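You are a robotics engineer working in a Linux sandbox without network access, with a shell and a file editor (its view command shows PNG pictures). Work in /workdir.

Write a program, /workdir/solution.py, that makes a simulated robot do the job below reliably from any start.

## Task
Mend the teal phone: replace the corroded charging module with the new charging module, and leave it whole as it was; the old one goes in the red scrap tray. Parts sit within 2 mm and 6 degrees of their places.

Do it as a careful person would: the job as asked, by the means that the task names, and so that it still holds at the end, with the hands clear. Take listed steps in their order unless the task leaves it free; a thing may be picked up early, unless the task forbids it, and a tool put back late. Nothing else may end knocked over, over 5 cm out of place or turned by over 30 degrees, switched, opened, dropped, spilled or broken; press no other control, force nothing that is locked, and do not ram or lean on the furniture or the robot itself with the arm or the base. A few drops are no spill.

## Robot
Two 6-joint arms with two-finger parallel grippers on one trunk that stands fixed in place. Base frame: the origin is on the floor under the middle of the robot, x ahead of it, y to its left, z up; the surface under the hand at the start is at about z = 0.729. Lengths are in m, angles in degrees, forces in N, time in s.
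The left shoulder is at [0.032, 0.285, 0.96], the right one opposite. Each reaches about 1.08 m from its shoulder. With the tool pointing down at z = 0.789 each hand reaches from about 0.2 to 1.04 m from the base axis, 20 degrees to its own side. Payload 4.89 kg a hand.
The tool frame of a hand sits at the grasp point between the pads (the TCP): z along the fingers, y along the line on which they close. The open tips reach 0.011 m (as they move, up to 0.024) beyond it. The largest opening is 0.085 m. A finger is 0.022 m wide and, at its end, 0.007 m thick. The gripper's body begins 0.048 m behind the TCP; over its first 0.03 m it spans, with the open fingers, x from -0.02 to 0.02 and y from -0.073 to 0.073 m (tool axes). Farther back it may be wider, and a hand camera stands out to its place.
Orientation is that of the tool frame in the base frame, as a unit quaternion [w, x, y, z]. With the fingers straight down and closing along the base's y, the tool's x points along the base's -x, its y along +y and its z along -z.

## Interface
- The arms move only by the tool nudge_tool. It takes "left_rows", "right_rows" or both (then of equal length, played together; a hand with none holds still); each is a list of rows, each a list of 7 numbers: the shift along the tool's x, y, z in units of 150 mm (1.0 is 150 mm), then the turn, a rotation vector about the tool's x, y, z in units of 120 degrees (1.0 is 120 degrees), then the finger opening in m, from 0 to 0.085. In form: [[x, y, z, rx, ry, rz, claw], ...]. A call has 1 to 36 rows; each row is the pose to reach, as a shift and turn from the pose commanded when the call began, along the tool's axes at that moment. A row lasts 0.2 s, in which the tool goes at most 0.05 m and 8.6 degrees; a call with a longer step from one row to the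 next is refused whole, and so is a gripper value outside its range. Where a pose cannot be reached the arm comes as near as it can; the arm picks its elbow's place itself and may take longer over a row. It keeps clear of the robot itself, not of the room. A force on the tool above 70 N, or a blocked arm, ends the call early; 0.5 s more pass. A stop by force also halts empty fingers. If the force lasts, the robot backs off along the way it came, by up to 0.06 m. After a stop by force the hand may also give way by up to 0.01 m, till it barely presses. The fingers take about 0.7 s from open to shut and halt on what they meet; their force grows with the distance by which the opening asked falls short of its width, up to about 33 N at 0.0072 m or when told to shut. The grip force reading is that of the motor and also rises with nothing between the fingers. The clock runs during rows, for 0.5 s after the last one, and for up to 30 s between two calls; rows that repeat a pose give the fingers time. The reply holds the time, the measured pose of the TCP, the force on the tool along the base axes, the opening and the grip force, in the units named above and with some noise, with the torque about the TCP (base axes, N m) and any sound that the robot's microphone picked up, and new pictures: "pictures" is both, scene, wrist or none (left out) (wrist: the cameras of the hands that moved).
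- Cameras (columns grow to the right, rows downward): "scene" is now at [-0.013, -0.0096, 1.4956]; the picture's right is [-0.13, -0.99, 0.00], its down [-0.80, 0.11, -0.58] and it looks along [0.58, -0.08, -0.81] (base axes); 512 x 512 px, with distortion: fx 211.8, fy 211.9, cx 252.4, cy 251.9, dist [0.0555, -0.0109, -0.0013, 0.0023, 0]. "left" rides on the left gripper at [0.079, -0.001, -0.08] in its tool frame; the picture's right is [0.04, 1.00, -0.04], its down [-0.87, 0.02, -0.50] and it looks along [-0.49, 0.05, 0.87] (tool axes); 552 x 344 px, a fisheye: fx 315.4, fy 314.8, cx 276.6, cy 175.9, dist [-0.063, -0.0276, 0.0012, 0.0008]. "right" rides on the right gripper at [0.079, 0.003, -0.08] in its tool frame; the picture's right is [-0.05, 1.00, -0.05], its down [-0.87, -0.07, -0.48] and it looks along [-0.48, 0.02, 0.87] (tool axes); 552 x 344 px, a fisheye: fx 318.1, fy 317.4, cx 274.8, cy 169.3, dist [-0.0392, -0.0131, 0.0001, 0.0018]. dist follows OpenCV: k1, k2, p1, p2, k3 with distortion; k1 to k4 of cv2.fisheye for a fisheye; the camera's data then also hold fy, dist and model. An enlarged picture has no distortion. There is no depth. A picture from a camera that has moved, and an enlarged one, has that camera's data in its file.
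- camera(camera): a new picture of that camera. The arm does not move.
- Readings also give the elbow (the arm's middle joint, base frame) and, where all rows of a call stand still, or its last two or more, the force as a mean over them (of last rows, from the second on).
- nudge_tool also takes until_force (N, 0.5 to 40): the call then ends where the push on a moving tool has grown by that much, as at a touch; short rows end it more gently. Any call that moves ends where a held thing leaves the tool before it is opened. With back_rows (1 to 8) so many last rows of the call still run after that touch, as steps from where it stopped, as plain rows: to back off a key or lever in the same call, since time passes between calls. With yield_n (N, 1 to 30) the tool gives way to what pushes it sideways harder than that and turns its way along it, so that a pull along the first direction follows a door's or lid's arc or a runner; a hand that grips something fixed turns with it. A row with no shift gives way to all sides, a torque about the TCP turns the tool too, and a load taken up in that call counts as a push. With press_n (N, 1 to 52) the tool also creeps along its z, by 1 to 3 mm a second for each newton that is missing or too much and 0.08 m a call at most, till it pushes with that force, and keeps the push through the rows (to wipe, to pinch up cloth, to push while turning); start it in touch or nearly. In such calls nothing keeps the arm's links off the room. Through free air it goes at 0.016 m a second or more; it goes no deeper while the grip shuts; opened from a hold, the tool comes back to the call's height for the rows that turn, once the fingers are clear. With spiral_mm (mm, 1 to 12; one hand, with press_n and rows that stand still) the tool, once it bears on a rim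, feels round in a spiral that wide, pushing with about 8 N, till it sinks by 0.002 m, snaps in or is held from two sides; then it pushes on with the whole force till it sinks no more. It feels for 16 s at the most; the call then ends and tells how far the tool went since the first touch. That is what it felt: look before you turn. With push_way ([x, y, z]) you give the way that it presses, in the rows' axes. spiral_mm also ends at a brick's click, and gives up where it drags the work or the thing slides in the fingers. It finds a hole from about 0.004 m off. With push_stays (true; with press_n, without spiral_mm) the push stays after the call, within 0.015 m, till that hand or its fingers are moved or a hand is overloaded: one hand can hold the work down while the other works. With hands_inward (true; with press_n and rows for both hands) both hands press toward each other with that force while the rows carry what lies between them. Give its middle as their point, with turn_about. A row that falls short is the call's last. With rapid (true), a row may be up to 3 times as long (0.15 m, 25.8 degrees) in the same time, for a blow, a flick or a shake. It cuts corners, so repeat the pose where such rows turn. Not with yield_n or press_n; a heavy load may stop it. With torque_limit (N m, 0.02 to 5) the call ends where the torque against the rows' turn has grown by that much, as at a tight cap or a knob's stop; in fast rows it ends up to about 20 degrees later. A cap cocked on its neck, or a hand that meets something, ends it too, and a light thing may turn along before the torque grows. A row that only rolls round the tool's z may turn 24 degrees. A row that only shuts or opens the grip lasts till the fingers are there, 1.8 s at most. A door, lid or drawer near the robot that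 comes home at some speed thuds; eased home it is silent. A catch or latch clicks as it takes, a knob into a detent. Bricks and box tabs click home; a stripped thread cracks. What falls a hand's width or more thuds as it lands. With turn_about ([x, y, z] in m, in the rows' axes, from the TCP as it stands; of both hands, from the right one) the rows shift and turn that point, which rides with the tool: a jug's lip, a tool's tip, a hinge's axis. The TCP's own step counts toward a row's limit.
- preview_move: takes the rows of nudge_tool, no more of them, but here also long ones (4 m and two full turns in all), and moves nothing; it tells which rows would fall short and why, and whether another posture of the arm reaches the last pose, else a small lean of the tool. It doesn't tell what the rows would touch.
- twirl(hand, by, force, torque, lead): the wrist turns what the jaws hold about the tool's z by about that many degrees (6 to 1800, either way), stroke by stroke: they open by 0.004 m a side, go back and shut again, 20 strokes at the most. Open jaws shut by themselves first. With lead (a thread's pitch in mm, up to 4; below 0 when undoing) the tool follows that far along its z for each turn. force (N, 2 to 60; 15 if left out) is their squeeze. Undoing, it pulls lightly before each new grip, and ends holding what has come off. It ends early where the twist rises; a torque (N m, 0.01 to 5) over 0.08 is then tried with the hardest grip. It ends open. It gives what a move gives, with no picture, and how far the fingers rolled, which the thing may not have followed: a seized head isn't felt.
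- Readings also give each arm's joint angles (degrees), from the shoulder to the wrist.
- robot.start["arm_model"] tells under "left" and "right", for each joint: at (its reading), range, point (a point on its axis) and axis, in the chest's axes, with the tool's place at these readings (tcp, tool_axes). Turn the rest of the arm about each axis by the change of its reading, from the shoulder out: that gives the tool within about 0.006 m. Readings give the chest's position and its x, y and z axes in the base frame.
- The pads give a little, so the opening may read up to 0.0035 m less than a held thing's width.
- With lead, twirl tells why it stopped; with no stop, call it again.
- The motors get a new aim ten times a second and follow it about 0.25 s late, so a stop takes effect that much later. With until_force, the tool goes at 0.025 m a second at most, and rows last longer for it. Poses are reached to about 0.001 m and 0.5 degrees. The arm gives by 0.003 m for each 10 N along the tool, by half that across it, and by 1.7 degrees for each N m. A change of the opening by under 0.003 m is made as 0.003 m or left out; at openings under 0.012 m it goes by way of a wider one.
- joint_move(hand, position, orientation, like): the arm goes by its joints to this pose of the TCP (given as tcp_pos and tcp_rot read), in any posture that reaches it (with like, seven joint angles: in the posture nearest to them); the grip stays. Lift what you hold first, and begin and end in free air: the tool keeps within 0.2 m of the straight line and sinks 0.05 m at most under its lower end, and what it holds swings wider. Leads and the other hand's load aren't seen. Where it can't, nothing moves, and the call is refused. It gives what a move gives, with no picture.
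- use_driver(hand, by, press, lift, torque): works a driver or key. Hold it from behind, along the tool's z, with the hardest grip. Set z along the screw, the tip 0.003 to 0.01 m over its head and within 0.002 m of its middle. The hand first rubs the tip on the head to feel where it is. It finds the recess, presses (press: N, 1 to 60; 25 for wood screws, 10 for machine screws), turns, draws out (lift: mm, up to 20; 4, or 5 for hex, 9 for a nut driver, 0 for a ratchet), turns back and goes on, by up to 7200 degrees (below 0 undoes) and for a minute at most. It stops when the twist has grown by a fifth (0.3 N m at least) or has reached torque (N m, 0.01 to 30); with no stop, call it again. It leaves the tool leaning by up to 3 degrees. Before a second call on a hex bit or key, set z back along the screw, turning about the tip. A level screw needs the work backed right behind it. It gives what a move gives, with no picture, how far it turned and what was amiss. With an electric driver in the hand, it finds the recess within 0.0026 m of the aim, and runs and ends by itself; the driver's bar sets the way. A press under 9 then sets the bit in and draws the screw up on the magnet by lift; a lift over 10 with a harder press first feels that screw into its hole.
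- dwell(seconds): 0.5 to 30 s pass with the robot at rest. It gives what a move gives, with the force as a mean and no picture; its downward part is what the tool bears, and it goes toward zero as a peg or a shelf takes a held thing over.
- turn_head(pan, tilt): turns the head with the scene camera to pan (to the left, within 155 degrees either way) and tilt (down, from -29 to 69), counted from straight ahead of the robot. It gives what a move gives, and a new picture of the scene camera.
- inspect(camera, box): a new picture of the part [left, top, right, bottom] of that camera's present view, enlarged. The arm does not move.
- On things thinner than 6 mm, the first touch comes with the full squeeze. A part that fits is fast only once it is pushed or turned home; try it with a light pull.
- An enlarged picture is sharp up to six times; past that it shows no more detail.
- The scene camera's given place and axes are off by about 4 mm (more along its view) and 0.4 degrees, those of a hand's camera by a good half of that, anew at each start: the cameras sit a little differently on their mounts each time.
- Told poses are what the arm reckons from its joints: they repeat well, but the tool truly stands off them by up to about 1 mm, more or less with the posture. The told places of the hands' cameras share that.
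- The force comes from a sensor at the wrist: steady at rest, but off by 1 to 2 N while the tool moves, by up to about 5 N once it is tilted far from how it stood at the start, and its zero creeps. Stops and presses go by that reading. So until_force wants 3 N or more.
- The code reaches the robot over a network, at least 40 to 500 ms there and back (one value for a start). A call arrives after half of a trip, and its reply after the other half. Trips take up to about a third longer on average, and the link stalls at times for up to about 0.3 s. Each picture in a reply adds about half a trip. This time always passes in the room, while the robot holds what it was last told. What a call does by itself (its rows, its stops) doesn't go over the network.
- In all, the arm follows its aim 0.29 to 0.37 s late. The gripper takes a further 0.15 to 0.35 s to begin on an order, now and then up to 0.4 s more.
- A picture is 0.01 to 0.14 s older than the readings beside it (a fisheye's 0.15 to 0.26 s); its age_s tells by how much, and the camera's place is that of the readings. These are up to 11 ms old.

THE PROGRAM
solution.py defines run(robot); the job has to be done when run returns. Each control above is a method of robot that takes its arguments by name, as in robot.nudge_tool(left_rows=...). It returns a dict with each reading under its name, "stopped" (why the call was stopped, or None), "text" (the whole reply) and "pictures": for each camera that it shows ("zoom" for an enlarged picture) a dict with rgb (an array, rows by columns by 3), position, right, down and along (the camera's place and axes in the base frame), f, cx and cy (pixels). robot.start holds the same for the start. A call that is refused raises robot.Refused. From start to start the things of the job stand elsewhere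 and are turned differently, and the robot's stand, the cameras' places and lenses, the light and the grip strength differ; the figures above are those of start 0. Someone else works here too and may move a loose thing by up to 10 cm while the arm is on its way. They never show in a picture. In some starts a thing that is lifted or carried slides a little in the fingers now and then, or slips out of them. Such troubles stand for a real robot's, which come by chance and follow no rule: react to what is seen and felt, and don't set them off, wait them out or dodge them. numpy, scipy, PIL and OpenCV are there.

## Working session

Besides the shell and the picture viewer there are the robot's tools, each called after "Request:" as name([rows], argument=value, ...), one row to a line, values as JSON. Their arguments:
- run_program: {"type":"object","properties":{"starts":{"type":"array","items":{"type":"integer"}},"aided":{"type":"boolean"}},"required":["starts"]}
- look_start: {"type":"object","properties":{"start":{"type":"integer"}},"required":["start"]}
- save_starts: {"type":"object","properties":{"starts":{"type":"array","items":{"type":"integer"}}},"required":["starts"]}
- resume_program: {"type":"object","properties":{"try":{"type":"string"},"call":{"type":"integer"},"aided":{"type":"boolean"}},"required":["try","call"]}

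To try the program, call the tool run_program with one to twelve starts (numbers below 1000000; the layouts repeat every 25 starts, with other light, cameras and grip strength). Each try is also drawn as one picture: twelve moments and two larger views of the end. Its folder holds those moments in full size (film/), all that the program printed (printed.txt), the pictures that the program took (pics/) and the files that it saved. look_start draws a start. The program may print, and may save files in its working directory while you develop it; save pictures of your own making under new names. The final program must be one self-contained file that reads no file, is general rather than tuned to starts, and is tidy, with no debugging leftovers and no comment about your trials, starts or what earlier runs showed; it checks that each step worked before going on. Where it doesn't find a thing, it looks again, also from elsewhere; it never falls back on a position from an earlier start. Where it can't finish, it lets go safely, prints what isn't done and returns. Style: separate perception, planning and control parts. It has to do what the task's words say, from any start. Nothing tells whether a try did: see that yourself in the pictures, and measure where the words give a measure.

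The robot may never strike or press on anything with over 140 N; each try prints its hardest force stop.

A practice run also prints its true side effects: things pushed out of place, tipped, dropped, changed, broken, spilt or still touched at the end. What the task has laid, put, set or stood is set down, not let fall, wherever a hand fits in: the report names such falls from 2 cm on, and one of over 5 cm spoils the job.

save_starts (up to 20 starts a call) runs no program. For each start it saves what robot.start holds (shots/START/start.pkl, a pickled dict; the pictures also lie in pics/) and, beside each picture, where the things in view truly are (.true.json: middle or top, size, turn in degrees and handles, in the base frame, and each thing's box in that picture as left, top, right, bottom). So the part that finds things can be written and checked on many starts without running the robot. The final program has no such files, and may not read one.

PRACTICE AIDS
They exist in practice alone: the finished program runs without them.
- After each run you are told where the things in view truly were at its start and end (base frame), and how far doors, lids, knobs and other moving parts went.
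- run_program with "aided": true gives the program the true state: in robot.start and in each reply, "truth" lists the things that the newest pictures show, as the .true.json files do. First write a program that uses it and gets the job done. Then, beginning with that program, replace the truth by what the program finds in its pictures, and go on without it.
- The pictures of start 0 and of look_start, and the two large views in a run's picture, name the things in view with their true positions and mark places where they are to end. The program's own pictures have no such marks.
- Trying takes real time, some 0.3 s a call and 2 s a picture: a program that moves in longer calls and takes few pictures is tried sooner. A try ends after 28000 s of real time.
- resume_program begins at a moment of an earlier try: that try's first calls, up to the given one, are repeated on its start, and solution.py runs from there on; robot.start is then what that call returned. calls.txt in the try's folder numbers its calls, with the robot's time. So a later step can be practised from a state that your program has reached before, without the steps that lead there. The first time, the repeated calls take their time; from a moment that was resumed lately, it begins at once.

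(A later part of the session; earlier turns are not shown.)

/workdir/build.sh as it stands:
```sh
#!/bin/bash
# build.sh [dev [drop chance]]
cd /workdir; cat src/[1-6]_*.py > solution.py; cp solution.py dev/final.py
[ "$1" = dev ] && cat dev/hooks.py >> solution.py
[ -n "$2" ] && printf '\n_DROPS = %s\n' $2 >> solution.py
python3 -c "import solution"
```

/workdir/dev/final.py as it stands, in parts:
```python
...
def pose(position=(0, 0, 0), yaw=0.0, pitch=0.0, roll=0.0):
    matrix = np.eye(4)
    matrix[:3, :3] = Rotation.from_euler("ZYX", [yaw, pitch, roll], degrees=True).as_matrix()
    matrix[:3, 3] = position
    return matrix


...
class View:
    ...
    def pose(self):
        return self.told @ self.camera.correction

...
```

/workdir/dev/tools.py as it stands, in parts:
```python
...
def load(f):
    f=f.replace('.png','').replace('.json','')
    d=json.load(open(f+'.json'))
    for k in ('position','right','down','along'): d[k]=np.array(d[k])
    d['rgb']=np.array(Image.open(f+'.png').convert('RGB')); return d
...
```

Request:
run_program(starts=[322,314,315,308])

```text
start 322: the program ran to its end; ended at 535 s after 293 calls; force stops 0; side effects: none; picture: runs/060_start322/film.png
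truly, at the start (base frame, m): phone body middle [0.648, 0.077, 0.768], turned -82.0 degrees; charging module middle [0.602, -0.03, 0.756], turned 86.0 degrees; teal back cover middle [0.648, 0.077, 0.772], turned -82.0 degrees; scrap top [0.712, -0.14, 0.75], turned -55.0 degrees; phone holder middle [0.648, 0.077, 0.755], turned -82.0 degrees; port repair parts board middle [0.658, 0.107, 0.746], turned -84.0 degrees; red scrap tray middle [0.712, -0.14, 0.756], turned -55.0 degrees; port repair leaflet middle [0.929, 0.133, 0.87], turned -82.0 degrees
truly, at the end (base frame, m): phone body middle [0.649, 0.077, 0.768], turned -82.0 degrees; charging module middle [0.603, 0.071, 0.769], turned -82.0 degrees; teal back cover middle [0.649, 0.077, 0.772], turned -82.0 degrees; corroded charging module middle [0.715, -0.143, 0.752], turned -145.0 degrees; scrap top [0.712, -0.14, 0.75], turned -55.0 degrees
The phone is mended and the corroded module lies in the scrap tray.

start 314: the program ran to its end; ended at 654 s after 334 calls; force stops 0; side effects: none; picture: runs/060_start314/film.png
truly, at the start (base frame, m): phone body middle [0.676, 0.157, 0.767], turned -66.0 degrees; charging module middle [0.635, 0.001, 0.755], turned -93.0 degrees; teal back cover middle [0.676, 0.157, 0.771], turned -66.0 degrees; scrap top [0.731, -0.085, 0.75], turned 154.0 degrees; phone holder middle [0.676, 0.157, 0.755], turned -66.0 degrees; port repair parts board middle [0.688, 0.138, 0.746], turned -83.0 degrees; red scrap tray middle [0.731, -0.085, 0.756], turned 154.0 degrees
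truly, at the end (base frame, m): phone body middle [0.676, 0.157, 0.767], turned -66.0 degrees; charging module middle [0.635, 0.139, 0.768], turned -66.0 degrees; teal back cover middle [0.676, 0.157, 0.771], turned -66.0 degrees; corroded charging module middle [0.732, -0.088, 0.752], turned -115.0 degrees; scrap top [0.731, -0.085, 0.75], turned 154.0 degrees
Trying again: the fingers did not close on the back cover
Trying again: stopped in row 7 (left hand): the held thing left the tool; the commanded pose is now the measured one
The phone is mended and the corroded module lies in the scrap tray.

start 315: the program ran to its end; ended at 633 s after 310 calls; force stops 0; side effects: none; picture: runs/060_start315/film.png
truly, at the start (base frame, m): phone body middle [0.785, 0.095, 0.763], turned -92.0 degrees; charging module middle [0.755, -0.059, 0.75], turned -101.0 degrees; teal back cover middle [0.785, 0.095, 0.766], turned -92.0 degrees; scrap top [0.813, -0.172, 0.745], turned 64.0 degrees; red scrap tray middle [0.813, -0.172, 0.751], turned 64.0 degrees; phone holder middle [0.785, 0.095, 0.75], turned -92.0 degrees; port repair parts board middle [0.809, 0.078, 0.741], turned -88.0 degrees
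truly, at the end (base frame, m): phone body middle [0.785, 0.095, 0.763], turned -92.0 degrees; charging module middle [0.741, 0.097, 0.763], turned -92.0 degrees; teal back cover middle [0.785, 0.095, 0.766], turned -92.0 degrees; corroded charging module middle [0.814, -0.174, 0.747], turned -66.0 degrees; scrap top [0.813, -0.172, 0.745], turned 64.0 degrees
The phone is mended and the corroded module lies in the scrap tray.

start 308: the program ran to its end; ended at 574 s after 304 calls; force stops 0; side effects: none; picture: runs/060_start308/film.png
truly, at the start (base frame, m): phone body middle [0.675, -0.054, 0.754], turned -76.0 degrees; charging module middle [0.599, -0.167, 0.741], turned -89.0 degrees; teal back cover middle [0.675, -0.054, 0.758], turned -76.0 degrees; scrap top [0.688, -0.27, 0.735], turned 99.0 degrees; red scrap tray middle [0.688, -0.27, 0.741], turned 99.0 degrees; phone holder middle [0.675, -0.054, 0.741], turned -76.0 degrees; port repair parts board middle [0.671, -0.04, 0.731], turned -93.0 degrees; port repair leaflet middle [0.94, -0.049, 0.856], turned -95.0 degrees
truly, at the end (base frame, m): phone body middle [0.676, -0.053, 0.754], turned -76.0 degrees; charging module middle [0.63, -0.065, 0.755], turned -76.0 degrees; teal back cover middle [0.676, -0.053, 0.758], turned -76.0 degrees; corroded charging module middle [0.687, -0.273, 0.737], turned -170.0 degrees; scrap top [0.688, -0.27, 0.735], turned 99.0 degrees
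The phone is mended and the corroded module lies in the scrap tray.
```

```bash
cd /workdir && cat dev/resume_tail.py; grep -n -E "== |PRINT" runs/060_start322/log.txt; sed -n '/put_in new module/,/put_in link/p' runs/060_start322/log.txt | grep -v "  fit\|search" | cut -c1-200 | head -50; grep -n -E "PRINT" -B14 runs/060_start314/log.txt | grep -v "  fit\|search" | cut -c1-200
```

```text
import base64 as _b64, zlib as _zl
_sts = _pk.loads(_zl.decompress(_b64.b64decode(_STATE))); _st = {}; _init0 = Repair.__init__; _steps0 = Repair.steps
def _init(s, robot):
    _st.update(min(_sts, key=lambda x: abs(x['time'] - robot.start['time'])))
    robot.start = dict(robot.start, pictures=_st['lens'], arm_model=robot.start.get('arm_model') or {'right': {'point': [[0.06, -0.42, 0]]}, 'left': {'point': [[0.06, 0.42, 0]]}})
    _init0(s, robot); P = {p.name: p for p in OTHER_SIDE}; sc = s.scout
    if _st['side'] != s.hand.side: s.hand, s.helper = s.helper, s.hand; sc.hand = s.hand
    Arm.SPAN = _st['span']; globals()['UPRIGHT_REACH'] = _st['up']; s.helper.aim = _st['haim']
    b = s.bench = sc.bench = Bench(_st['phone'], _st['scale'], s.hand.arm)
    b.places = {P[k]: v for k, v in _st['places'].items()}; b.fitted = {P[k] for k in _st['fitted']}; b.tray = _st['tray']; b.mat_points, b.mat_room = (x.astype(float) for x in _st['mat'])
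    sc.wrist.correction = _st['corr']; sc.wrist.balance, sc.scene.balance = _st['bal']; sc.wrist.mount, sc.scene.mount = _st['mount']
    sc.scene.correction = _st['scorr']; sc.first_view = View(_st['first'], sc.scene)
    sc.landmarks = _st.get('landmarks') or [(SURVEY_STATIONS[1], SCREWS * b.unit)]
    s.held = P.get(_st['held']); s.grip = _st['grip']; s.hold = _st['hold'] and Hold(**_st['hold']); s.hand.aim = _st['aim']; s.hand.opening = _st['opening']; s.hand.loaded = bool(s.held)
Repair.__init__ = _init
Repair.steps = lambda s: _steps0(s)[_st['step']:][:_NSTEPS]
46: 23  46.1 == take_out back cover
72: 41  82.0 == take_out battery
99: 60 118.6 == take_out speaker box
126: 79 154.4 == take_out link strip
153: 98 190.1 == scrap corroded module
186:123 230.9 == put_in new module
281:161 305.4 == put_in link strip
323:192 358.5 == put_in speaker box
366:224 412.4 == put_in battery
408:255 464.6 == put_in back cover
452:288 521.8 == scrap corroded module
457:292 529.4 PRINT The phone is mended and the corroded module lies in the scrap tray.
123 230.9 == put_in new module
124 235.9     mvL   tip (-0.0 25.1 80.4 | 84.9 0.0 0.0) err [ 0.02 -0.07  0.33] w 11.8/12.0 g 0 f [ 0.5 -0.5  0.5] 
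125 235.9   screws 27 4 4
125 235.9   follow (0.0 0.0 0.0 | 0.0 0.0 0.0) 0.00
125 235.9  -hunt new module
126 240.3     mvL   tip (-175.1 260.0 410.1 | -7.7 0.2 -0.2) err [ 0.  -0.9  0.7] w 11.8/12.0 g 0 f [ 0.5  0.6 -0.2] 
127 240.3   newcomer new module 28 None None
128 242.1     mvL   tip (-174.9 259.8 410.0 | -7.7 0.2 -0.2) err [-0.2 -0.8  0.8] w 11.8/12.0 g 0 f [ 0.7  0.3 -0.3] 
129 242.1  -seek new module
130 248.8     mvL   tip (-81.4 -102.1 101.9 | -0.2 -0.3 -0.1) err [-1.14 -0.48  0.53] w 85.1/85.0 g 0 f [ 0.4  0.6 -0.3] 
132 257.4     mvL   tip (-55.5 -100.4 24.0 | 168.0 -0.2 -0.2) err [-0.57 -0.6  -0.09] w 55.9/55.9 g 0 f [0.6 0.6 0.4] 
133 257.4  -grasp new module
134 260.1     mvL   tip (-55.5 -100.4 22.1 | 168.0 -0.2 -0.2) err [-0.36 -0.58 -0.09] w 45.1/44.9 g 0 f [0.5 0.6 0.2] 
135 262.5     mvL F tip (-55.3 -101.1 -3.8 | 167.8 0.2 0.1) err [-0.46 -0.08  0.25] w 45.1/44.9 g 0 f [ 1.2 -0.1 -0.1] 
136 264.4     mvL F tip (-55.8 -100.8 -10.0 | 167.8 0.2 0.1) err [ 0.04 -0.28  0.05] w 45.1/44.9 g 0 f [0.7 0.2 1.1] 
137 266.5     mvL   tip (-55.8 -100.8 -10.6 | 167.8 0.2 0.1) err [ 0.04 -0.28 -0.05] w 40.0/37.9 g 18 f [0.7 0.2 1.2] 
138 267.8     mvL   tip (-55.8 -100.8 -10.6 | 167.8 0.2 0.1) err [ 0.04 -0.28 -0.05] w 40.0/34.9 g 24 f [ 0.8 -0.2  1.2] 
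138 267.8   hold Hold(width=41.8, depth=3.4, at=(0, 0), yaw=0.0, play=5, tight=False, lean=0)
139 269.1     mvL   tip (-55.7 -101.1 -2.6 | 167.8 0.2 0.1) err [-0.06  0.02 -0.05] w 40.0/34.9 g 24 f [ 0.8 -0.2 -0.3] 
139 269.1  -carry
140 275.6     mvL   tip (-50.1 -0.4 15.7 | -0.2 0.1 0.1) err [-0.3   0.1   0.15] w 40.0/34.9 g 24 f [0.6 0.  0.6] 
141 275.6   slide new module (0.1 -0.2 0.4 | 0.1 0.5 -0.3)
141 275.6  -lower
142 276.7     mvL   tip (-50.1 -0.2 15.7 | -0.2 -0.3 -0.0) err [-0.35 -0.04  0.09] w 40.0/34.9 g 24 f [0.1 0.4 0.9] 
143 278.2     mvL F tip (-49.9 -0.3 6.9 | -0.2 -0.3 -0.0) err [-0.55  0.06  0.41] w 40.0/34.9 g 23 f [ 0.7 -0.1  0.6] 
144 279.5     mvL F tip (-50.2 -0.2 5.1 | -0.2 -0.3 -0.0) err [-0.25 -0.04  0.  ] w 40.0/34.9 g 23 f [-0.2  0.7  0.2] : the force on the tool changed by as much
145 281.2     mvL F tip (-50.3 0.1 3.9 | -0.2 -0.3 -0.0) err [-0.15 -0.34  0.  ] w 40.0/34.9 g 24 f [0.1 0.1 0.5] : the force on the tool changed by as much
146 282.4     mvL F tip (-50.4 0.1 3.9 | -0.2 -0.3 -0.0) err [-0.05 -0.34  0.  ] w 40.0/34.9 g 24 f [0.3 0.  0.8] : the force on the tool changed by as much
146 282.4   rest 0.6
147 284.1     mvL   tip (-50.3 0.3 4.5 | -0.2 -0.4 0.3) err [-0.15 -0.34  0.  ] w 44.8/44.9 g 0 f [ 0.3  0.  -0.1] 
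148 285.3     mvL   tip (-50.1 0.2 21.8 | -0.2 -0.4 0.3) err [-0.35 -0.34  0.11] w 44.8/44.9 g 0 f [ 0.4 -0.3 -0.3] 
149 287.8     mvL   tip (-50.7 -0.2 32.0 | -0.2 -0.3 -0.1) err [ 0.45  0.51 -0.18] w 55.9/55.9 g 0 f [ 0.5  0.4 -0.5] 
150 287.8  -press_home new module
151 290.8     mvL   tip (-50.6 -0.1 11.6 | -0.2 0.2 -0.1) err [0.1  0.07 0.07] w 0.0/0.0 g 32 f [ 0.1 -0.2 -0.3] 
152 293.1     mvL F tip (-50.4 -0.1 7.0 | -0.2 0.1 -0.1) err [-0.12  0.05 -0.  ] w 0.0/0.0 g 32 f [ 0.7 -0.4  0.8] : the force on the tool changed by as much
153 294.4     mvL F tip (-50.4 -0.1 6.9 | -0.2 0.1 -0.1) err [-0.12  0.05 -0.  ] w 0.0/0.0 g 31 f [ 0.8 -0.3  0.9] : the force on the tool changed by as much
153 294.4   proud 1.2
154 295.6     mvL   tip (-50.4 -0.2 6.8 | -0.2 0.1 -0.1) err [-0.12  0.15 -1.9 ] w 0.0/0.0 g 31 f [-0.3  0.1  4.3] 
155 296.9     mvL   tip (-50.4 -0.3 6.6 | -0.2 0.1 -0.1) err [-0.29  0.31 -3.7 ] w 0.0/0.0 g 31 f [-1.5  0.6  8.9] 
156 298.2     mvL   tip (-50.4 -0.3 6.5 | -0.2 0.1 -0.3) err [-0.63  0.35 -5.6 ] w 0.0/0.0 g 31 f [-2.7 -1.2 13.4] 
157 299.5     mvL   tip (-50.9 -0.3 5.4 | -0.2 0.1 -0.1) err [-0.66  0.31 -6.5 ] w 0.0/0.0 g 31 f [-3.7  1.6 16.8] heard: snap 
158 301.2     mvL   tip (-49.9 -0.2 8.9 | -0.2 0.2 -0.1) err [-0.72  0.05 -0.  ] w 0.0/0.0 g 32 f [ 1.5 -0.4  0.4] 
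159 303.2     mvL F tip (-49.6 -0.2 6.0 | 0.4 -0.3 -0.1) err [-0.71  0.06 -0.  ] w 0.0/0.0 g 31 f [ 0.9 -0.3  0.7] : the force on the tool changed by as much
160 304.5     mvL F tip (-49.6 -0.2 6.0 | 0.4 -0.3 -0.1) err [-0.71  0.06 -0.  ] w 0.0/0.0 g 31 f [ 1.1 -0.5  0.3] : the force on the tool changed by as much
160 304.5   proud 0.3
161 305.4     mvL   tip (-49.9 -0.2 19.4 | 0.4 -0.3 -0.3) err [-0.4   0.07  0.41] w 0.0/0.0 g 32 f [0.  0.2 0.6] 
161 305.4 == put_in link strip
414-262 507.4     mvL   tip (-0.3 -0.0 19.1 | 0.5 -0.4 -0.2) err [-0.34 -0.21  0.04] w 0.0/0.0 g 25 f [-0.5  0.2  0.3] 
415-262 507.4 == put_in back cover
416-263 508.5     mvL   tip (-0.6 -0.0 36.2 | 0.5 -0.4 -0.2) err [-0.04 -0.11 -0.21] w 0.0/0.0 g 25 f [-0.5  1.   0.2] 
417-264 513.4     mvL   tip (0.1 25.0 80.8 | 85.3 -0.2 -0.4) err [ 0.11  0.09 -0.11] w 12.0/12.0 g 0 f [0.  1.1 0.3] 
418-265 513.4   screws 46 4 4
419-265 513.4   follow (0.0 0.0 0.0 | 0.0 0.0 0.0) 0.00
420-266 518.7     mvL   tip (-211.4 117.8 28.1 | 0.3 -0.2 0.1) err [0.04 0.26 0.34] w 74.8/74.2 g 0 f [-0.4  0.8  0.6] 
422-267 518.7  -grasp back cover
423-268 521.1     mvL   tip (-211.3 117.8 25.3 | 0.3 -0.2 0.1) err [-0.21  0.07  0.34] w 65.6/65.2 g 0 f [0.  0.7 0.6] 
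424-269 524.1     mvL F tip (-211.7 118.1 -10.5 | 0.3 -0.2 0.1) err [ 0.29 -0.13  0.47] w 65.6/65.2 g 0 f [0.2 1.1 0.5] 
425-270 526.8     mvL F tip (-211.4 118.2 -22.2 | 0.3 -0.2 0.1) err [ 0.09 -0.23  0.17] w 65.6/65.2 g 0 f [-0.7  0.7  1. ] 
426-271 528.4     mvL   tip (-211.4 118.2 -24.4 | 0.3 -0.2 0.1) err [ 0.09 -0.23  0.17] w 56.8/56.2 g 0 f [-0.7  0.5  0.9] 
427-272 529.9     mvL   tip (-211.4 118.2 -25.0 | 0.3 -0.2 0.1) err [ 0.09 -0.23  0.17] w 53.6/53.2 g 0 f [-0.3  0.6  0.9] 
428:272 529.9 PRINT Trying again: the fingers did not close on the back cover
--
489-283 551.8  -grasp back cover
490-284 554.5     mvL   tip (-334.8 92.4 25.1 | 0.3 -0.2 0.2) err [-0.14  0.2   0.34] w 64.8/65.2 g 0 f [-0.5  1.   0.8] 
491-285 557.4     mvL F tip (-334.8 92.2 -10.5 | -0.3 0.2 -0.2) err [-0.24  0.2   0.28] w 64.8/65.2 g 0 f [-0.1  0.3  0.4] 
492-286 560.0     mvL F tip (-335.0 92.4 -22.1 | -0.3 0.2 -0.2) err [-0.04  0.1  -0.12] w 64.8/65.2 g 0 f [-0.4  0.6  0.8] 
493-287 562.5     mvL   tip (-335.0 92.4 -23.7 | -0.3 0.2 -0.2) err [-0.04  0.1  -0.22] w 58.0/56.2 g 18 f [-0.3  0.3  1. ] 
494-288 563.9     mvL   tip (-335.0 92.4 -23.7 | -0.3 0.2 -0.2) err [-0.04  0.1  -0.22] w 58.0/53.2 g 19 f [-0.5  0.9  1.2] 
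495-288 563.9   hold Hold(width=62.9, depth=9.0, at=(-35, 0), yaw=0.0, play=7.0, tight=False, lean=0)
496-289 565.4     mvL   tip (-335.0 92.2 -15.8 | -0.3 0.2 -0.2) err [-0.14  0.3  -0.12] w 58.0/53.2 g 19 f [-0.9  0.8 -0.6] 
497-289 565.4  -carry
498-290 567.3     mvL   tip (-253.9 88.8 16.3 | -0.2 0.5 -0.2) err [0. 0. 0.] w 53.6/53.2 g 0 f [-0.3  0.6  0.1] : the held thing left the tool; the comman
499:290 567.3 PRINT Trying again: stopped in row 7 (left hand): the held thing left the tool; the commanded pose is now the measured one
--
588-322 628.5     mvL   tip (0.8 -0.4 12.4 | -0.1 0.2 0.2) err [-0.92  0.05 -3.69] w 0.0/0.0 g 23 f [-2.5  1.9  9. ] 
589-323 630.0     mvL   tip (0.8 -0.4 12.2 | 0.2 -0.2 -0.0) err [-1.02  0.18 -5.49] w 0.0/0.0 g 24 f [-1.5  1.8 13.3] 
590-324 631.4     mvL   tip (0.7 -0.5 12.1 | 0.2 -0.2 -0.2) err [-1.17  0.4  -7.39] w 0.0/0.0 g 22 f [-2.1  0.1 17.4] 
591-325 632.9     mvL   tip (0.7 -0.1 10.9 | 0.2 -0.2 -0.0) err [-1.21 -0.03 -8.19] w 0.0/0.0 g 24 f [-3.7  2.7 18.4] heard: snap 
592-326 635.0     mvL   tip (0.5 -0.1 14.6 | 0.2 0.0 0.0) err [-0.34 -0.1   0.11] w 0.0/0.0 g 27 f [-0.7  0.3  0.8] 
593-327 636.9     mvL F tip (0.7 0.1 11.5 | 0.2 0.0 0.0) err [-0.51 -0.39  0.01] w 0.0/0.0 g 23 f [-0.6  0.9  1.1] : the force on the tool changed by as much
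594-328 638.3     mvL F tip (0.7 0.1 11.5 | 0.2 0.0 0.0) err [-0.51 -0.39  0.01] w 0.0/0.0 g 23 f [-0.4  0.6  0.8] : the force on the tool changed by as much
595-328 638.3   proud -0.2
596-329 639.4     mvL   tip (0.6 -0.2 18.5 | 0.2 0.0 0.0) err [-0.58 -0.07  0.64] w 0.0/0.0 g 27 f [-0.2  1.1  0.3] 
597-329 639.4 == scrap corroded module
598-330 643.8     mvL   tip (-47.8 -243.5 20.1 | 40.3 -0.1 -0.1) err [-1.58 -0.3   0.14] w 36.8/37.3 g 0 f [-1.4  0.   0.5] 
600-332 647.6     mvL   tip (-48.5 -243.4 82.0 | 40.3 -0.1 -0.1) err [-0.56  0.07  0.43] w 84.8/85.0 g 0 f [-0.8  0.4  0.6] 
601-333 647.6   tray 59 score 0.82 (732.7 -81.1 754.3 | -25.0 0.0 0.0) [None, None]
602:333 647.6 PRINT The phone is mended and the corroded module lies in the scrap tray.
```

```bash
cd /workdir && python3 dev/resume.py -n 1 060_start322:125 && python3 - <<'E'
import pickle,sys,numpy as np
sys.path.insert(0,'dev'); import final as m
st=pickle.load(open('runs/060_start322/state125.pkl','rb'))
st['aim']=None; st['time']=275.6; st['opening']=0.045
st['places']['new module']=m.pose((0.616,-0.005,0.78),-90)
pickle.dump(st,open('runs/060_start322/state124.pkl','wb'))
E
sed -i "s/s.hand.aim = _st\['aim'\];/s.hand.aim = s.hand.pose if _st['aim'] is None else _st['aim'];/" dev/resume_tail.py
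python3 dev/resume.py -n 1 060_start322:124
```

```text
060_start322 real call 125
 step 8 fit the new module held None
060_start322 real call 124
```

Request:
resume_program(try="059_start322", call=144)

```text
start 322: the program ran to its end; ended at 604 s after 152 calls; force stops 0; side effects: none; picture: runs/061_start322/film.png
truly, at the start (base frame, m): phone body middle [0.648, 0.077, 0.768], turned -82.0 degrees; charging module middle [0.602, -0.03, 0.756], turned 86.0 degrees; teal back cover middle [0.648, 0.077, 0.772], turned -82.0 degrees; scrap top [0.712, -0.14, 0.75], turned -55.0 degrees; phone holder middle [0.648, 0.077, 0.755], turned -82.0 degrees; port repair parts board middle [0.658, 0.107, 0.746], turned -84.0 degrees; red scrap tray middle [0.712, -0.14, 0.756], turned -55.0 degrees; port repair leaflet middle [0.929, 0.133, 0.87], turned -82.0 degrees
truly, at the end (base frame, m): phone body middle [0.649, 0.077, 0.768], turned -82.0 degrees; charging module middle [0.613, -0.004, 0.752], turned 173.0 degrees; link strip middle [0.336, 0.187, 0.741], turned -82.0 degrees; speaker box middle [0.479, -0.045, 0.742], turned -82.0 degrees; flat battery middle [0.438, 0.21, 0.741], turned -82.0 degrees; teal back cover middle [0.419, 0.071, 0.743], turned -82.0 degrees; corroded charging module middle [0.716, -0.142, 0.752], turned -145.0 degrees; scrap top [0.712, -0.14, 0.75], turned -55.0 degrees
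Trying again: the fingers do not get down beside the new module
Trying again: the fingers do not get down beside the new module
Trying again: the fingers do not get down beside the new module
Trying again: the fingers do not get down beside the new module
Trying again: the fingers do not get down beside the new module
Trying again: the fingers do not get down beside the new module
Trying again: the fingers do not get down beside the new module
Trying again: the fingers do not get down beside the new module
Trying again: the fingers do not get down beside the new module
Trying again: the fingers do not get down beside the new module
Trying again: the fingers do not get down beside the new module
Stopped: the fingers do not get down beside the new module. Not done: fit the new module.
```

```bash
cd /workdir && awk '/  fit/{last=$0;next} /search/{next} {if(last!="")print last; last=""; print}' runs/061_start322/log.txt | cut -c1-175 | sed -n 1,95p; echo ...;  awk '/  fit/{last=$0;next} /search/{next} {if(last!="")print last; last=""; print}' runs/061_start322/log.txt | cut -c1-175 | grep -A16 -- "-rake" | tail -17
```

```text
  0   0.0 == put_in new module
  1 283.4     mvL   tip (0.2 25.5 81.4 | 84.9 -0.1 -0.2) err [ 0.02 -0.47 -0.67] w 11.8/12.0 g 0 f [ 0.5 -0.2 -0.2] 
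  2 283.4   screws 1 4 4
  2 283.4   follow (0.0 0.0 0.0 | 0.0 0.0 0.0) 0.00
  3 290.9     mvL   tip (-42.5 -76.3 39.3 | -97.4 0.1 -0.1) err [-0.6  -0.4   0.26] w 56.2/55.9 g 0 f [ 0.6  0.  -0.3] 
  4 290.9   fit new module [2] score 0.00 seat (7.4 -76.7 9.4 | -97.7 0.0 0.0) chg (0.0 0.0 0.0 | 0.0 0.0 0.0) 
  4 290.9  -hunt new module
  4 290.9  -seek new module
  5 296.1     mvL   tip (-83.0 -76.7 133.5 | -0.1 0.0 0.0) err [-0.14  0.02 -0.14] w 85.1/85.0 g 0 f [1.  0.  0.5] 
  6 296.1   fit new module [3] score 0.97 seat (4.7 -70.6 -18.6 | -104.1 -18.1 0.1) chg (-0.0 0.1 -0.1 | -0.0 -0.0 10.0) 
  7 302.6     mvL   tip (-44.4 -64.7 24.2 | -104.1 0.2 -0.2) err [ 0.03  0.03 -0.19] w 56.2/55.9 g 0 f [ 0.  -0.3  0.6] 
  8 302.6   fit new module [4] score 0.76 seat (4.4 -70.7 -17.6 | -104.2 -18.5 -0.1) chg (0.1 0.1 0.0 | -0.0 0.3 -0.0) 
  8 302.6  -grasp new module
  9 305.9     mvL   tip (-45.9 -69.7 23.7 | -104.0 -18.4 -0.1) err [ 0.08  0.2  -0.59] w 45.1/44.9 g 0 f [ 1.5 -0.2  0. ] 
 10 308.2     mvL F tip (-45.7 -69.6 -0.2 | -104.0 -18.3 -0.2) err [-0.12  0.18  0.  ] w 45.1/44.9 g 0 f [ 1.3 -0.9  1.2] : the force on the tool changed by as much
 11 309.2     mvL F tip (-45.7 -69.7 -0.2 | -104.1 -18.3 -0.2) err [-0.12  0.28  0.  ] w 45.1/44.9 g 0 f [ 1.6 -0.5  1.2] : the force on the tool changed by as much
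 11 309.2 PRINT Trying again: the fingers do not get down beside the new module
 11 309.2  -let_go
 12 310.6     mvL   tip (-45.7 -69.8 -0.1 | -104.1 -18.4 -0.1) err [-0.12  0.28 -0.1 ] w 45.1/44.9 g 0 f [ 1.6 -0.6  0.3] 
 13 311.9     mvL   tip (-45.7 -69.8 20.1 | -104.1 -18.4 -0.1) err [ 0.  -0.  -0.2] w 45.1/44.9 g 0 f [ 0.7 -0.3  0.4] 
 13 311.9 == put_in new module
 14 312.8     mvL   tip (-45.8 -69.5 39.4 | -104.1 -18.4 -0.1) err [ 0.1  -0.3  -0.07] w 45.1/44.9 g 0 f [ 1.5 -0.4 -0.2] 
 15 320.1     mvL   tip (0.8 25.2 80.4 | 84.7 0.2 -0.1) err [-0.68 -0.37  0.33] w 12.6/12.0 g 0 f [1.5 0.  0.2] 
 16 320.1   screws 5 4 4
 16 320.1   follow (0.0 0.0 0.0 | 0.0 0.0 0.0) 0.00
 17 325.4     mvL   tip (-62.4 -60.3 21.2 | -14.5 -0.1 -0.2) err [ 0.36  0.37 -0.09] w 38.5/38.0 g 0 f [0.5 0.2 0.3] 
 18 325.4   fit new module [6] score 0.95 seat (4.5 -71.0 -18.8 | -104.3 -18.7 0.5) chg (-0.1 0.3 -1.3 | -0.1 -0.2 0.6) 
 18 325.4  -grasp new module
 19 327.8     mvL   tip (-62.7 -65.1 21.8 | -14.4 -0.5 -18.6) err [-0.55 -0.36 -0.39] w 29.2/29.0 g 0 f [ 1.  -1.3  0.1] 
 20 329.8     mvL F tip (-63.2 -65.5 2.7 | -14.5 -0.5 -18.5) err [-0.06  0.2  -0.  ] w 29.2/29.0 g 0 f [ 1.5 -0.3  1.5] : the force on the tool changed by as much
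 21 330.9     mvL F tip (-63.2 -65.4 2.7 | -14.4 -0.5 -18.5) err [ 0.04  0.1  -0.  ] w 29.2/29.0 g 0 f [ 1.5 -1.   0.9] : the force on the tool changed by as much
 21 330.9 PRINT Trying again: the fingers do not get down beside the new module
 21 330.9  -let_go
 22 332.2     mvL   tip (-63.1 -65.4 2.7 | -14.4 -0.5 -18.5) err [-0.06  0.1  -0.  ] w 29.2/29.0 g 0 f [ 1.4 -0.9  0.2] 
 23 333.5     mvL   tip (-63.5 -65.4 22.8 | -14.4 -0.5 -18.5) err [ 0.4  0.  -0.1] w 29.2/29.0 g 0 f [ 1.6 -0.3 -0.1] 
 23 333.5 == put_in new module
 24 334.4     mvL   tip (-63.2 -65.3 37.2 | -14.4 -0.5 -18.5) err [ 0.1  -0.1   0.43] w 29.2/29.0 g 0 f [ 1.5 -0.3 -1. ] 
 25 339.4     mvL   tip (-0.6 24.7 81.0 | 85.2 0.0 -0.2) err [ 0.62  0.33 -0.27] w 12.6/12.0 g 0 f [0.4 0.1 0. ] 
 26 339.4   screws 7 4 4
 26 339.4   follow (0.0 0.0 0.0 | 0.0 0.0 0.0) 0.00
 27 344.4     mvL   tip (-26.9 -68.8 20.5 | -14.2 -0.0 0.0) err [ 0.04 -0.23  0.61] w 38.5/38.0 g 0 f [0.7 0.4 0.4] 
 28 344.4   fit new module [8] score 0.85 seat (4.5 -70.9 -18.9 | -104.5 -19.0 1.3) chg (-0.1 -0.0 -0.0 | -0.1 -0.3 0.7) 
 28 344.4  -grasp new module
 29 346.9     mvL   tip (-28.1 -73.6 22.4 | -13.9 -1.2 -19.0) err [ 0.07 -0.56 -0.99] w 29.2/29.0 g 0 f [ 1.2 -0.6  0.7] 
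 30 348.8     mvL F tip (-28.2 -73.6 2.8 | -14.1 -1.1 -18.8) err [ 0.06 -0.47  0.  ] w 29.2/29.0 g 0 f [ 1.7 -1.   2. ] : the force on the tool changed by as much
 31 349.9     mvL F tip (-28.3 -73.6 2.8 | -14.0 -1.0 -19.0) err [ 0.16 -0.47  0.  ] w 29.2/29.0 g 0 f [ 1.8 -0.9  1.2] : the force on the tool changed by as much
 31 349.9 PRINT Trying again: the fingers do not get down beside the new module
 31 349.9  -let_go
 32 351.2     mvL   tip (-28.2 -73.6 2.8 | -13.9 -1.2 -19.0) err [ 0.16 -0.47  0.  ] w 29.2/29.0 g 0 f [ 1.4 -0.9  1. ] 
 33 352.5     mvL   tip (-28.6 -73.7 22.6 | -13.9 -1.2 -19.0) err [0.4 0.2 0.2] w 29.2/29.0 g 0 f [ 1.4 -0.9 -0.9] 
 33 352.5 == put_in new module
 34 353.4     mvL   tip (-28.7 -73.8 38.0 | -13.9 -1.2 -19.0) err [ 0.4   0.3  -0.37] w 29.2/29.0 g 0 f [ 1.4 -0.9  0.1] 
 35 358.4     mvL   tip (0.1 25.0 80.7 | 84.7 0.0 0.0) err [-0.08  0.03  0.03] w 12.6/12.0 g 0 f [-0.4  0.5 -0.2] 
 36 358.4   screws 9 4 4
 36 358.4   follow (0.0 0.0 0.0 | 0.0 0.0 0.0) 0.00
 37 363.4     mvL   tip (-44.8 -64.2 21.0 | -14.0 0.1 -0.1) err [0.04 0.01 0.11] w 38.5/38.0 g 0 f [0.5 0.5 0.4] 
 38 363.4   fit new module [10] score 0.91 seat (4.6 -70.9 -18.8 | -104.5 -18.9 1.0) chg (-0.0 0.1 0.1 | 0.0 0.1 -0.2) 
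 38 363.4  -grasp new module
 39 366.5     mvL   tip (-45.9 -69.8 21.8 | -14.1 -1.0 -19.1) err [ 0.24 -0.05 -0.49] w 26.3/26.0 g 0 f [ 0.9 -0.6 -0.1] 
 40 368.5     mvL F tip (-45.6 -69.7 2.4 | -14.1 -0.8 -19.0) err [-0.1  -0.15 -0.  ] w 26.3/26.0 g 0 f [ 1.6 -1.  -0.1] : the force on the tool changed by as much
 41 369.5     mvL F tip (-45.6 -69.7 2.4 | -14.1 -0.8 -19.0) err [-0.1  -0.15 -0.  ] w 26.3/26.0 g 0 f [ 1.2 -0.7  1.5] : the force on the tool changed by as much
 41 369.5 PRINT Trying again: the fingers do not get down beside the new module
 41 369.5  -let_go
 42 370.9     mvL   tip (-45.6 -69.7 2.4 | -14.2 -1.0 -19.1) err [-0.1  -0.15 -0.  ] w 26.3/26.0 g 0 f [ 1.5 -0.6  0.4] 
 43 372.2     mvL   tip (-45.8 -69.5 22.4 | -14.1 -1.0 -19.1) err [ 0.3 -0.2  0. ] w 26.3/26.0 g 0 f [ 0.4 -0.8 -0.5] 
 43 372.2 == put_in new module
 44 373.1     mvL   tip (-45.5 -69.6 37.7 | -14.1 -1.0 -19.1) err [-0.1  -0.1  -0.17] w 26.3/26.0 g 0 f [ 1.9 -0.9  0. ] 
 45 378.2     mvL   tip (0.1 24.8 81.4 | 85.0 -0.1 0.1) err [-0.18  0.23 -0.67] w 12.6/12.0 g 0 f [-0.1  0.3  0.5] 
 46 378.2   screws 11 4 4
 46 378.2   follow (0.0 0.0 0.0 | 0.0 0.0 0.0) 0.00
 47 385.7     mvL   tip (-44.3 -64.8 23.9 | -104.4 0.0 0.2) err [-0.22 -0.01  0.11] w 56.2/55.9 g 0 f [0.  0.  0.3] 
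 48 385.7   fit new module [12] score 0.77 seat (4.3 -70.5 -17.7 | -104.2 -18.7 0.2) chg (0.1 -0.4 1.1 | 0.3 0.2 -0.7) 
 48 385.7  -rake new module
 49 386.7     mvL   tip (-44.5 -64.7 43.6 | -104.4 0.0 0.2) err [ 0.07 -0.11  0.41] w 56.2/55.9 g 0 f [ 0.1  0.4 -0.4] 
 50 391.8     mvL   tip (-49.5 -73.6 39.7 | -14.0 0.0 0.3) err [-0.5  -0.04  0.11] w 0.0/0.0 g 33 f [-0.1 -0.5  0.4] 
 51 397.9     mvL F tip (-49.5 -73.5 -9.8 | -14.0 0.0 0.3) err [-0.3  -0.12  0.  ] w 0.0/0.0 g 33 f [ 0.9 -0.3  0.7] ): the force on the tool changed by as muc
 52 399.1     mvL F tip (-49.5 -73.5 -9.8 | -14.0 0.0 0.3) err [-0.3  -0.12  0.  ] w 0.0/0.0 g 33 f [ 1.  -0.2  0.4] : the force on the tool changed by as much
 53 400.2     mvL F tip (-48.3 -73.8 -9.7 | -14.0 0.0 0.3) err [-0.02 -0.19 -0.1 ] w 0.0/0.0 g 33 f [0.5 0.4 0.1] : the force on the tool changed by as much
 54 401.4     mvL F tip (-48.7 -73.9 -9.7 | -14.0 0.0 0.3) err [0.3 0.2 0. ] w 0.0/0.0 g 33 f [0.6 0.5 0.5] : the force on the tool changed by as much
 55 402.5     mvL F tip (-48.7 -73.8 -9.7 | -14.0 0.0 0.3) err [0.3 0.1 0. ] w 0.0/0.0 g 33 f [0.4 0.4 0.9] : the force on the tool changed by as much
 56 403.9     mvL F tip (-45.7 -74.0 -9.9 | -14.0 0.1 0.3) err [-0.04 -0.4   0.2 ] w 0.0/0.0 g 33 f [1.  0.2 1. ] : the force on the tool changed by as much
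 57 405.1     mvL F tip (-46.2 -74.1 -9.9 | -14.0 0.0 0.3) err [0.5 0.1 0. ] w 0.0/0.0 g 33 f [0.4 0.2 1.6] : the force on the tool changed by as much
 58 406.2     mvL F tip (-46.2 -74.1 -9.9 | -14.0 0.0 0.3) err [0.5 0.1 0. ] w 0.0/0.0 g 33 f [ 1.  -0.1  0.9] : the force on the tool changed by as much
 59 408.6     mvL F tip (-35.7 -76.8 -10.1 | -14.2 0.2 0.3) err [1.62 0.06 0.2 ] w 0.0/0.0 g 33 f [-4.4  1.5  6.8] 
 60 410.5     mvL   tip (-34.6 -76.9 38.6 | -14.0 0.0 0.3) err [-1.   -0.1   1.21] w 0.0/0.0 g 34 f [ 0.2 -0.2  0.2] 
 61 415.6     mvL   tip (-43.6 -65.0 23.0 | -103.9 0.0 0.2) err [-1.14  0.32  1.01] w 56.2/55.9 g 0 f [ 0.   0.1 -0.2] 
 62 415.6   fit new module [13] score 0.75 seat (4.5 -70.4 -17.9 | -104.9 -18.3 0.1) chg (-0.2 0.2 -0.1 | -0.7 0.4 -0.4) 
 62 415.6  -grasp new module
 63 418.4     mvL   tip (-44.8 -68.9 22.1 | -105.2 -18.3 0.1) err [-0.76 -0.37  1.01] w 45.1/44.9 g 0 f [ 0.9 -1.1 -0.3] 
 64 420.6     mvL F tip (-44.9 -69.1 -0.2 | -105.1 -18.2 -0.1) err [-0.68 -0.13  0.01] w 45.1/44.9 g 0 f [ 1.  -0.8  0.8] : the force on the tool changed by as much
 65 421.7     mvL F tip (-45.0 -69.1 -0.2 | -105.1 -18.2 0.1) err [-0.48 -0.13  0.01] w 45.1/44.9 g 0 f [ 1.7 -0.8  1.2] : the force on the tool changed by as much
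 65 421.7 PRINT Trying again: the fingers do not get down beside the new module
 65 421.7  -let_go
 66 423.1     mvL   tip (-45.0 -69.1 -0.1 | -105.1 -18.3 0.1) err [-0.48 -0.13 -0.09] w 45.1/44.9 g 0 f [ 1.5 -0.6  0.5] 
 67 424.4     mvL   tip (-45.0 -68.9 20.1 | -105.1 -18.3 0.2) err [ 0.  -0.2 -0.2] w 45.1/44.9 g 0 f [ 1.2 -0.5 -0.2] 
...
102 498.4  -rake new module
103 499.4     mvL   tip (-44.0 -64.3 44.1 | -105.1 0.3 -0.0) err [ 0.15 -0.39  0.01] w 57.0/55.9 g 0 f [ 0.7  0.3 -0.2] 
104 504.4     mvL   tip (-48.7 -69.5 40.0 | -14.8 0.0 -0.0) err [ 0.02 -0.31 -0.19] w 0.0/0.0 g 33 f [-0.2  1.   0.7] 
105 510.7     mvL F tip (-48.5 -69.7 -11.2 | -15.0 0.0 -0.0) err [-0.19 -0.08  0.  ] w 0.0/0.0 g 33 f [-0.1  0.   1.3] ): the force on the tool changed by as muc
106 511.8     mvL F tip (-48.5 -69.7 -11.2 | -15.0 0.0 -0.0) err [-0.19 -0.08  0.  ] w 0.0/0.0 g 33 f [-0.2  0.   1.1] : the force on the tool changed by as much
107 513.1     mvL F tip (-46.0 -70.0 -11.2 | -15.0 0.0 -0.0) err [-0.05 -0.41  0.  ] w 0.0/0.0 g 33 f [0.1 0.4 0.8] : the force on the tool changed by as much
108 514.2     mvL F tip (-46.2 -70.1 -11.2 | -15.0 0.0 -0.0) err [0.2 0.1 0. ] w 0.0/0.0 g 33 f [-0.5  0.2  1. ] : the force on the tool changed by as much
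109 515.3     mvL F tip (-46.2 -70.1 -11.2 | -15.0 0.0 -0.0) err [0.2 0.1 0. ] w 0.0/0.0 g 33 f [-0.4  0.3  0.8] : the force on the tool changed by as much
110 517.7     mvL F tip (-35.4 -73.4 -11.0 | -15.0 0.1 -0.0) err [ 0.91  0.41 -0.2 ] w 0.0/0.0 g 33 f [-1.9  0.7  3.5] 
111 518.7     mvL F tip (-35.3 -73.4 -11.1 | -15.0 0.0 -0.0) err [-0.1  0.   0. ] w 0.0/0.0 g 33 f [-0.7  0.5  1.8] : the force on the tool changed by as much
112 519.9     mvL F tip (-35.4 -73.4 -11.0 | -15.0 0.0 -0.0) err [ 0.  0. -0.] w 0.0/0.0 g 33 f [-0.3  0.7  1.5] : the force on the tool changed by as much
113 522.2     mvL F tip (-23.3 -76.5 -11.9 | -14.8 -0.0 -0.1) err [-0.49 -0.09  0.9 ] w 0.0/0.0 g 33 f [-0.7 -0.8  1.4] 
114 524.1     mvL   tip (-23.2 -76.5 39.3 | -14.8 -0.1 0.0) err [-0.    0.1   0.51] w 0.0/0.0 g 32 f [-0.3 -0.3 -0.7] 
115 529.2     mvL   tip (-44.4 -64.9 23.6 | -105.0 -0.1 -0.1) err [0.06 0.18 0.31] w 55.9/55.9 g 0 f [ 0.2 -0.4  0.5] 
116 529.2   fit new module [22] score 0.77 seat (5.6 -71.0 -17.8 | -105.1 -18.2 0.1) chg (0.1 1.0 -0.0 | -0.1 0.2 -0.3) 
116 529.2  -grasp new module
117 532.3     mvL   tip (-45.0 -69.9 22.9 | -104.9 -18.2 -0.1) err [0.37 0.18 0.11] w 44.8/44.9 g 0 f [ 1.3 -0.2  0.3] 
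```

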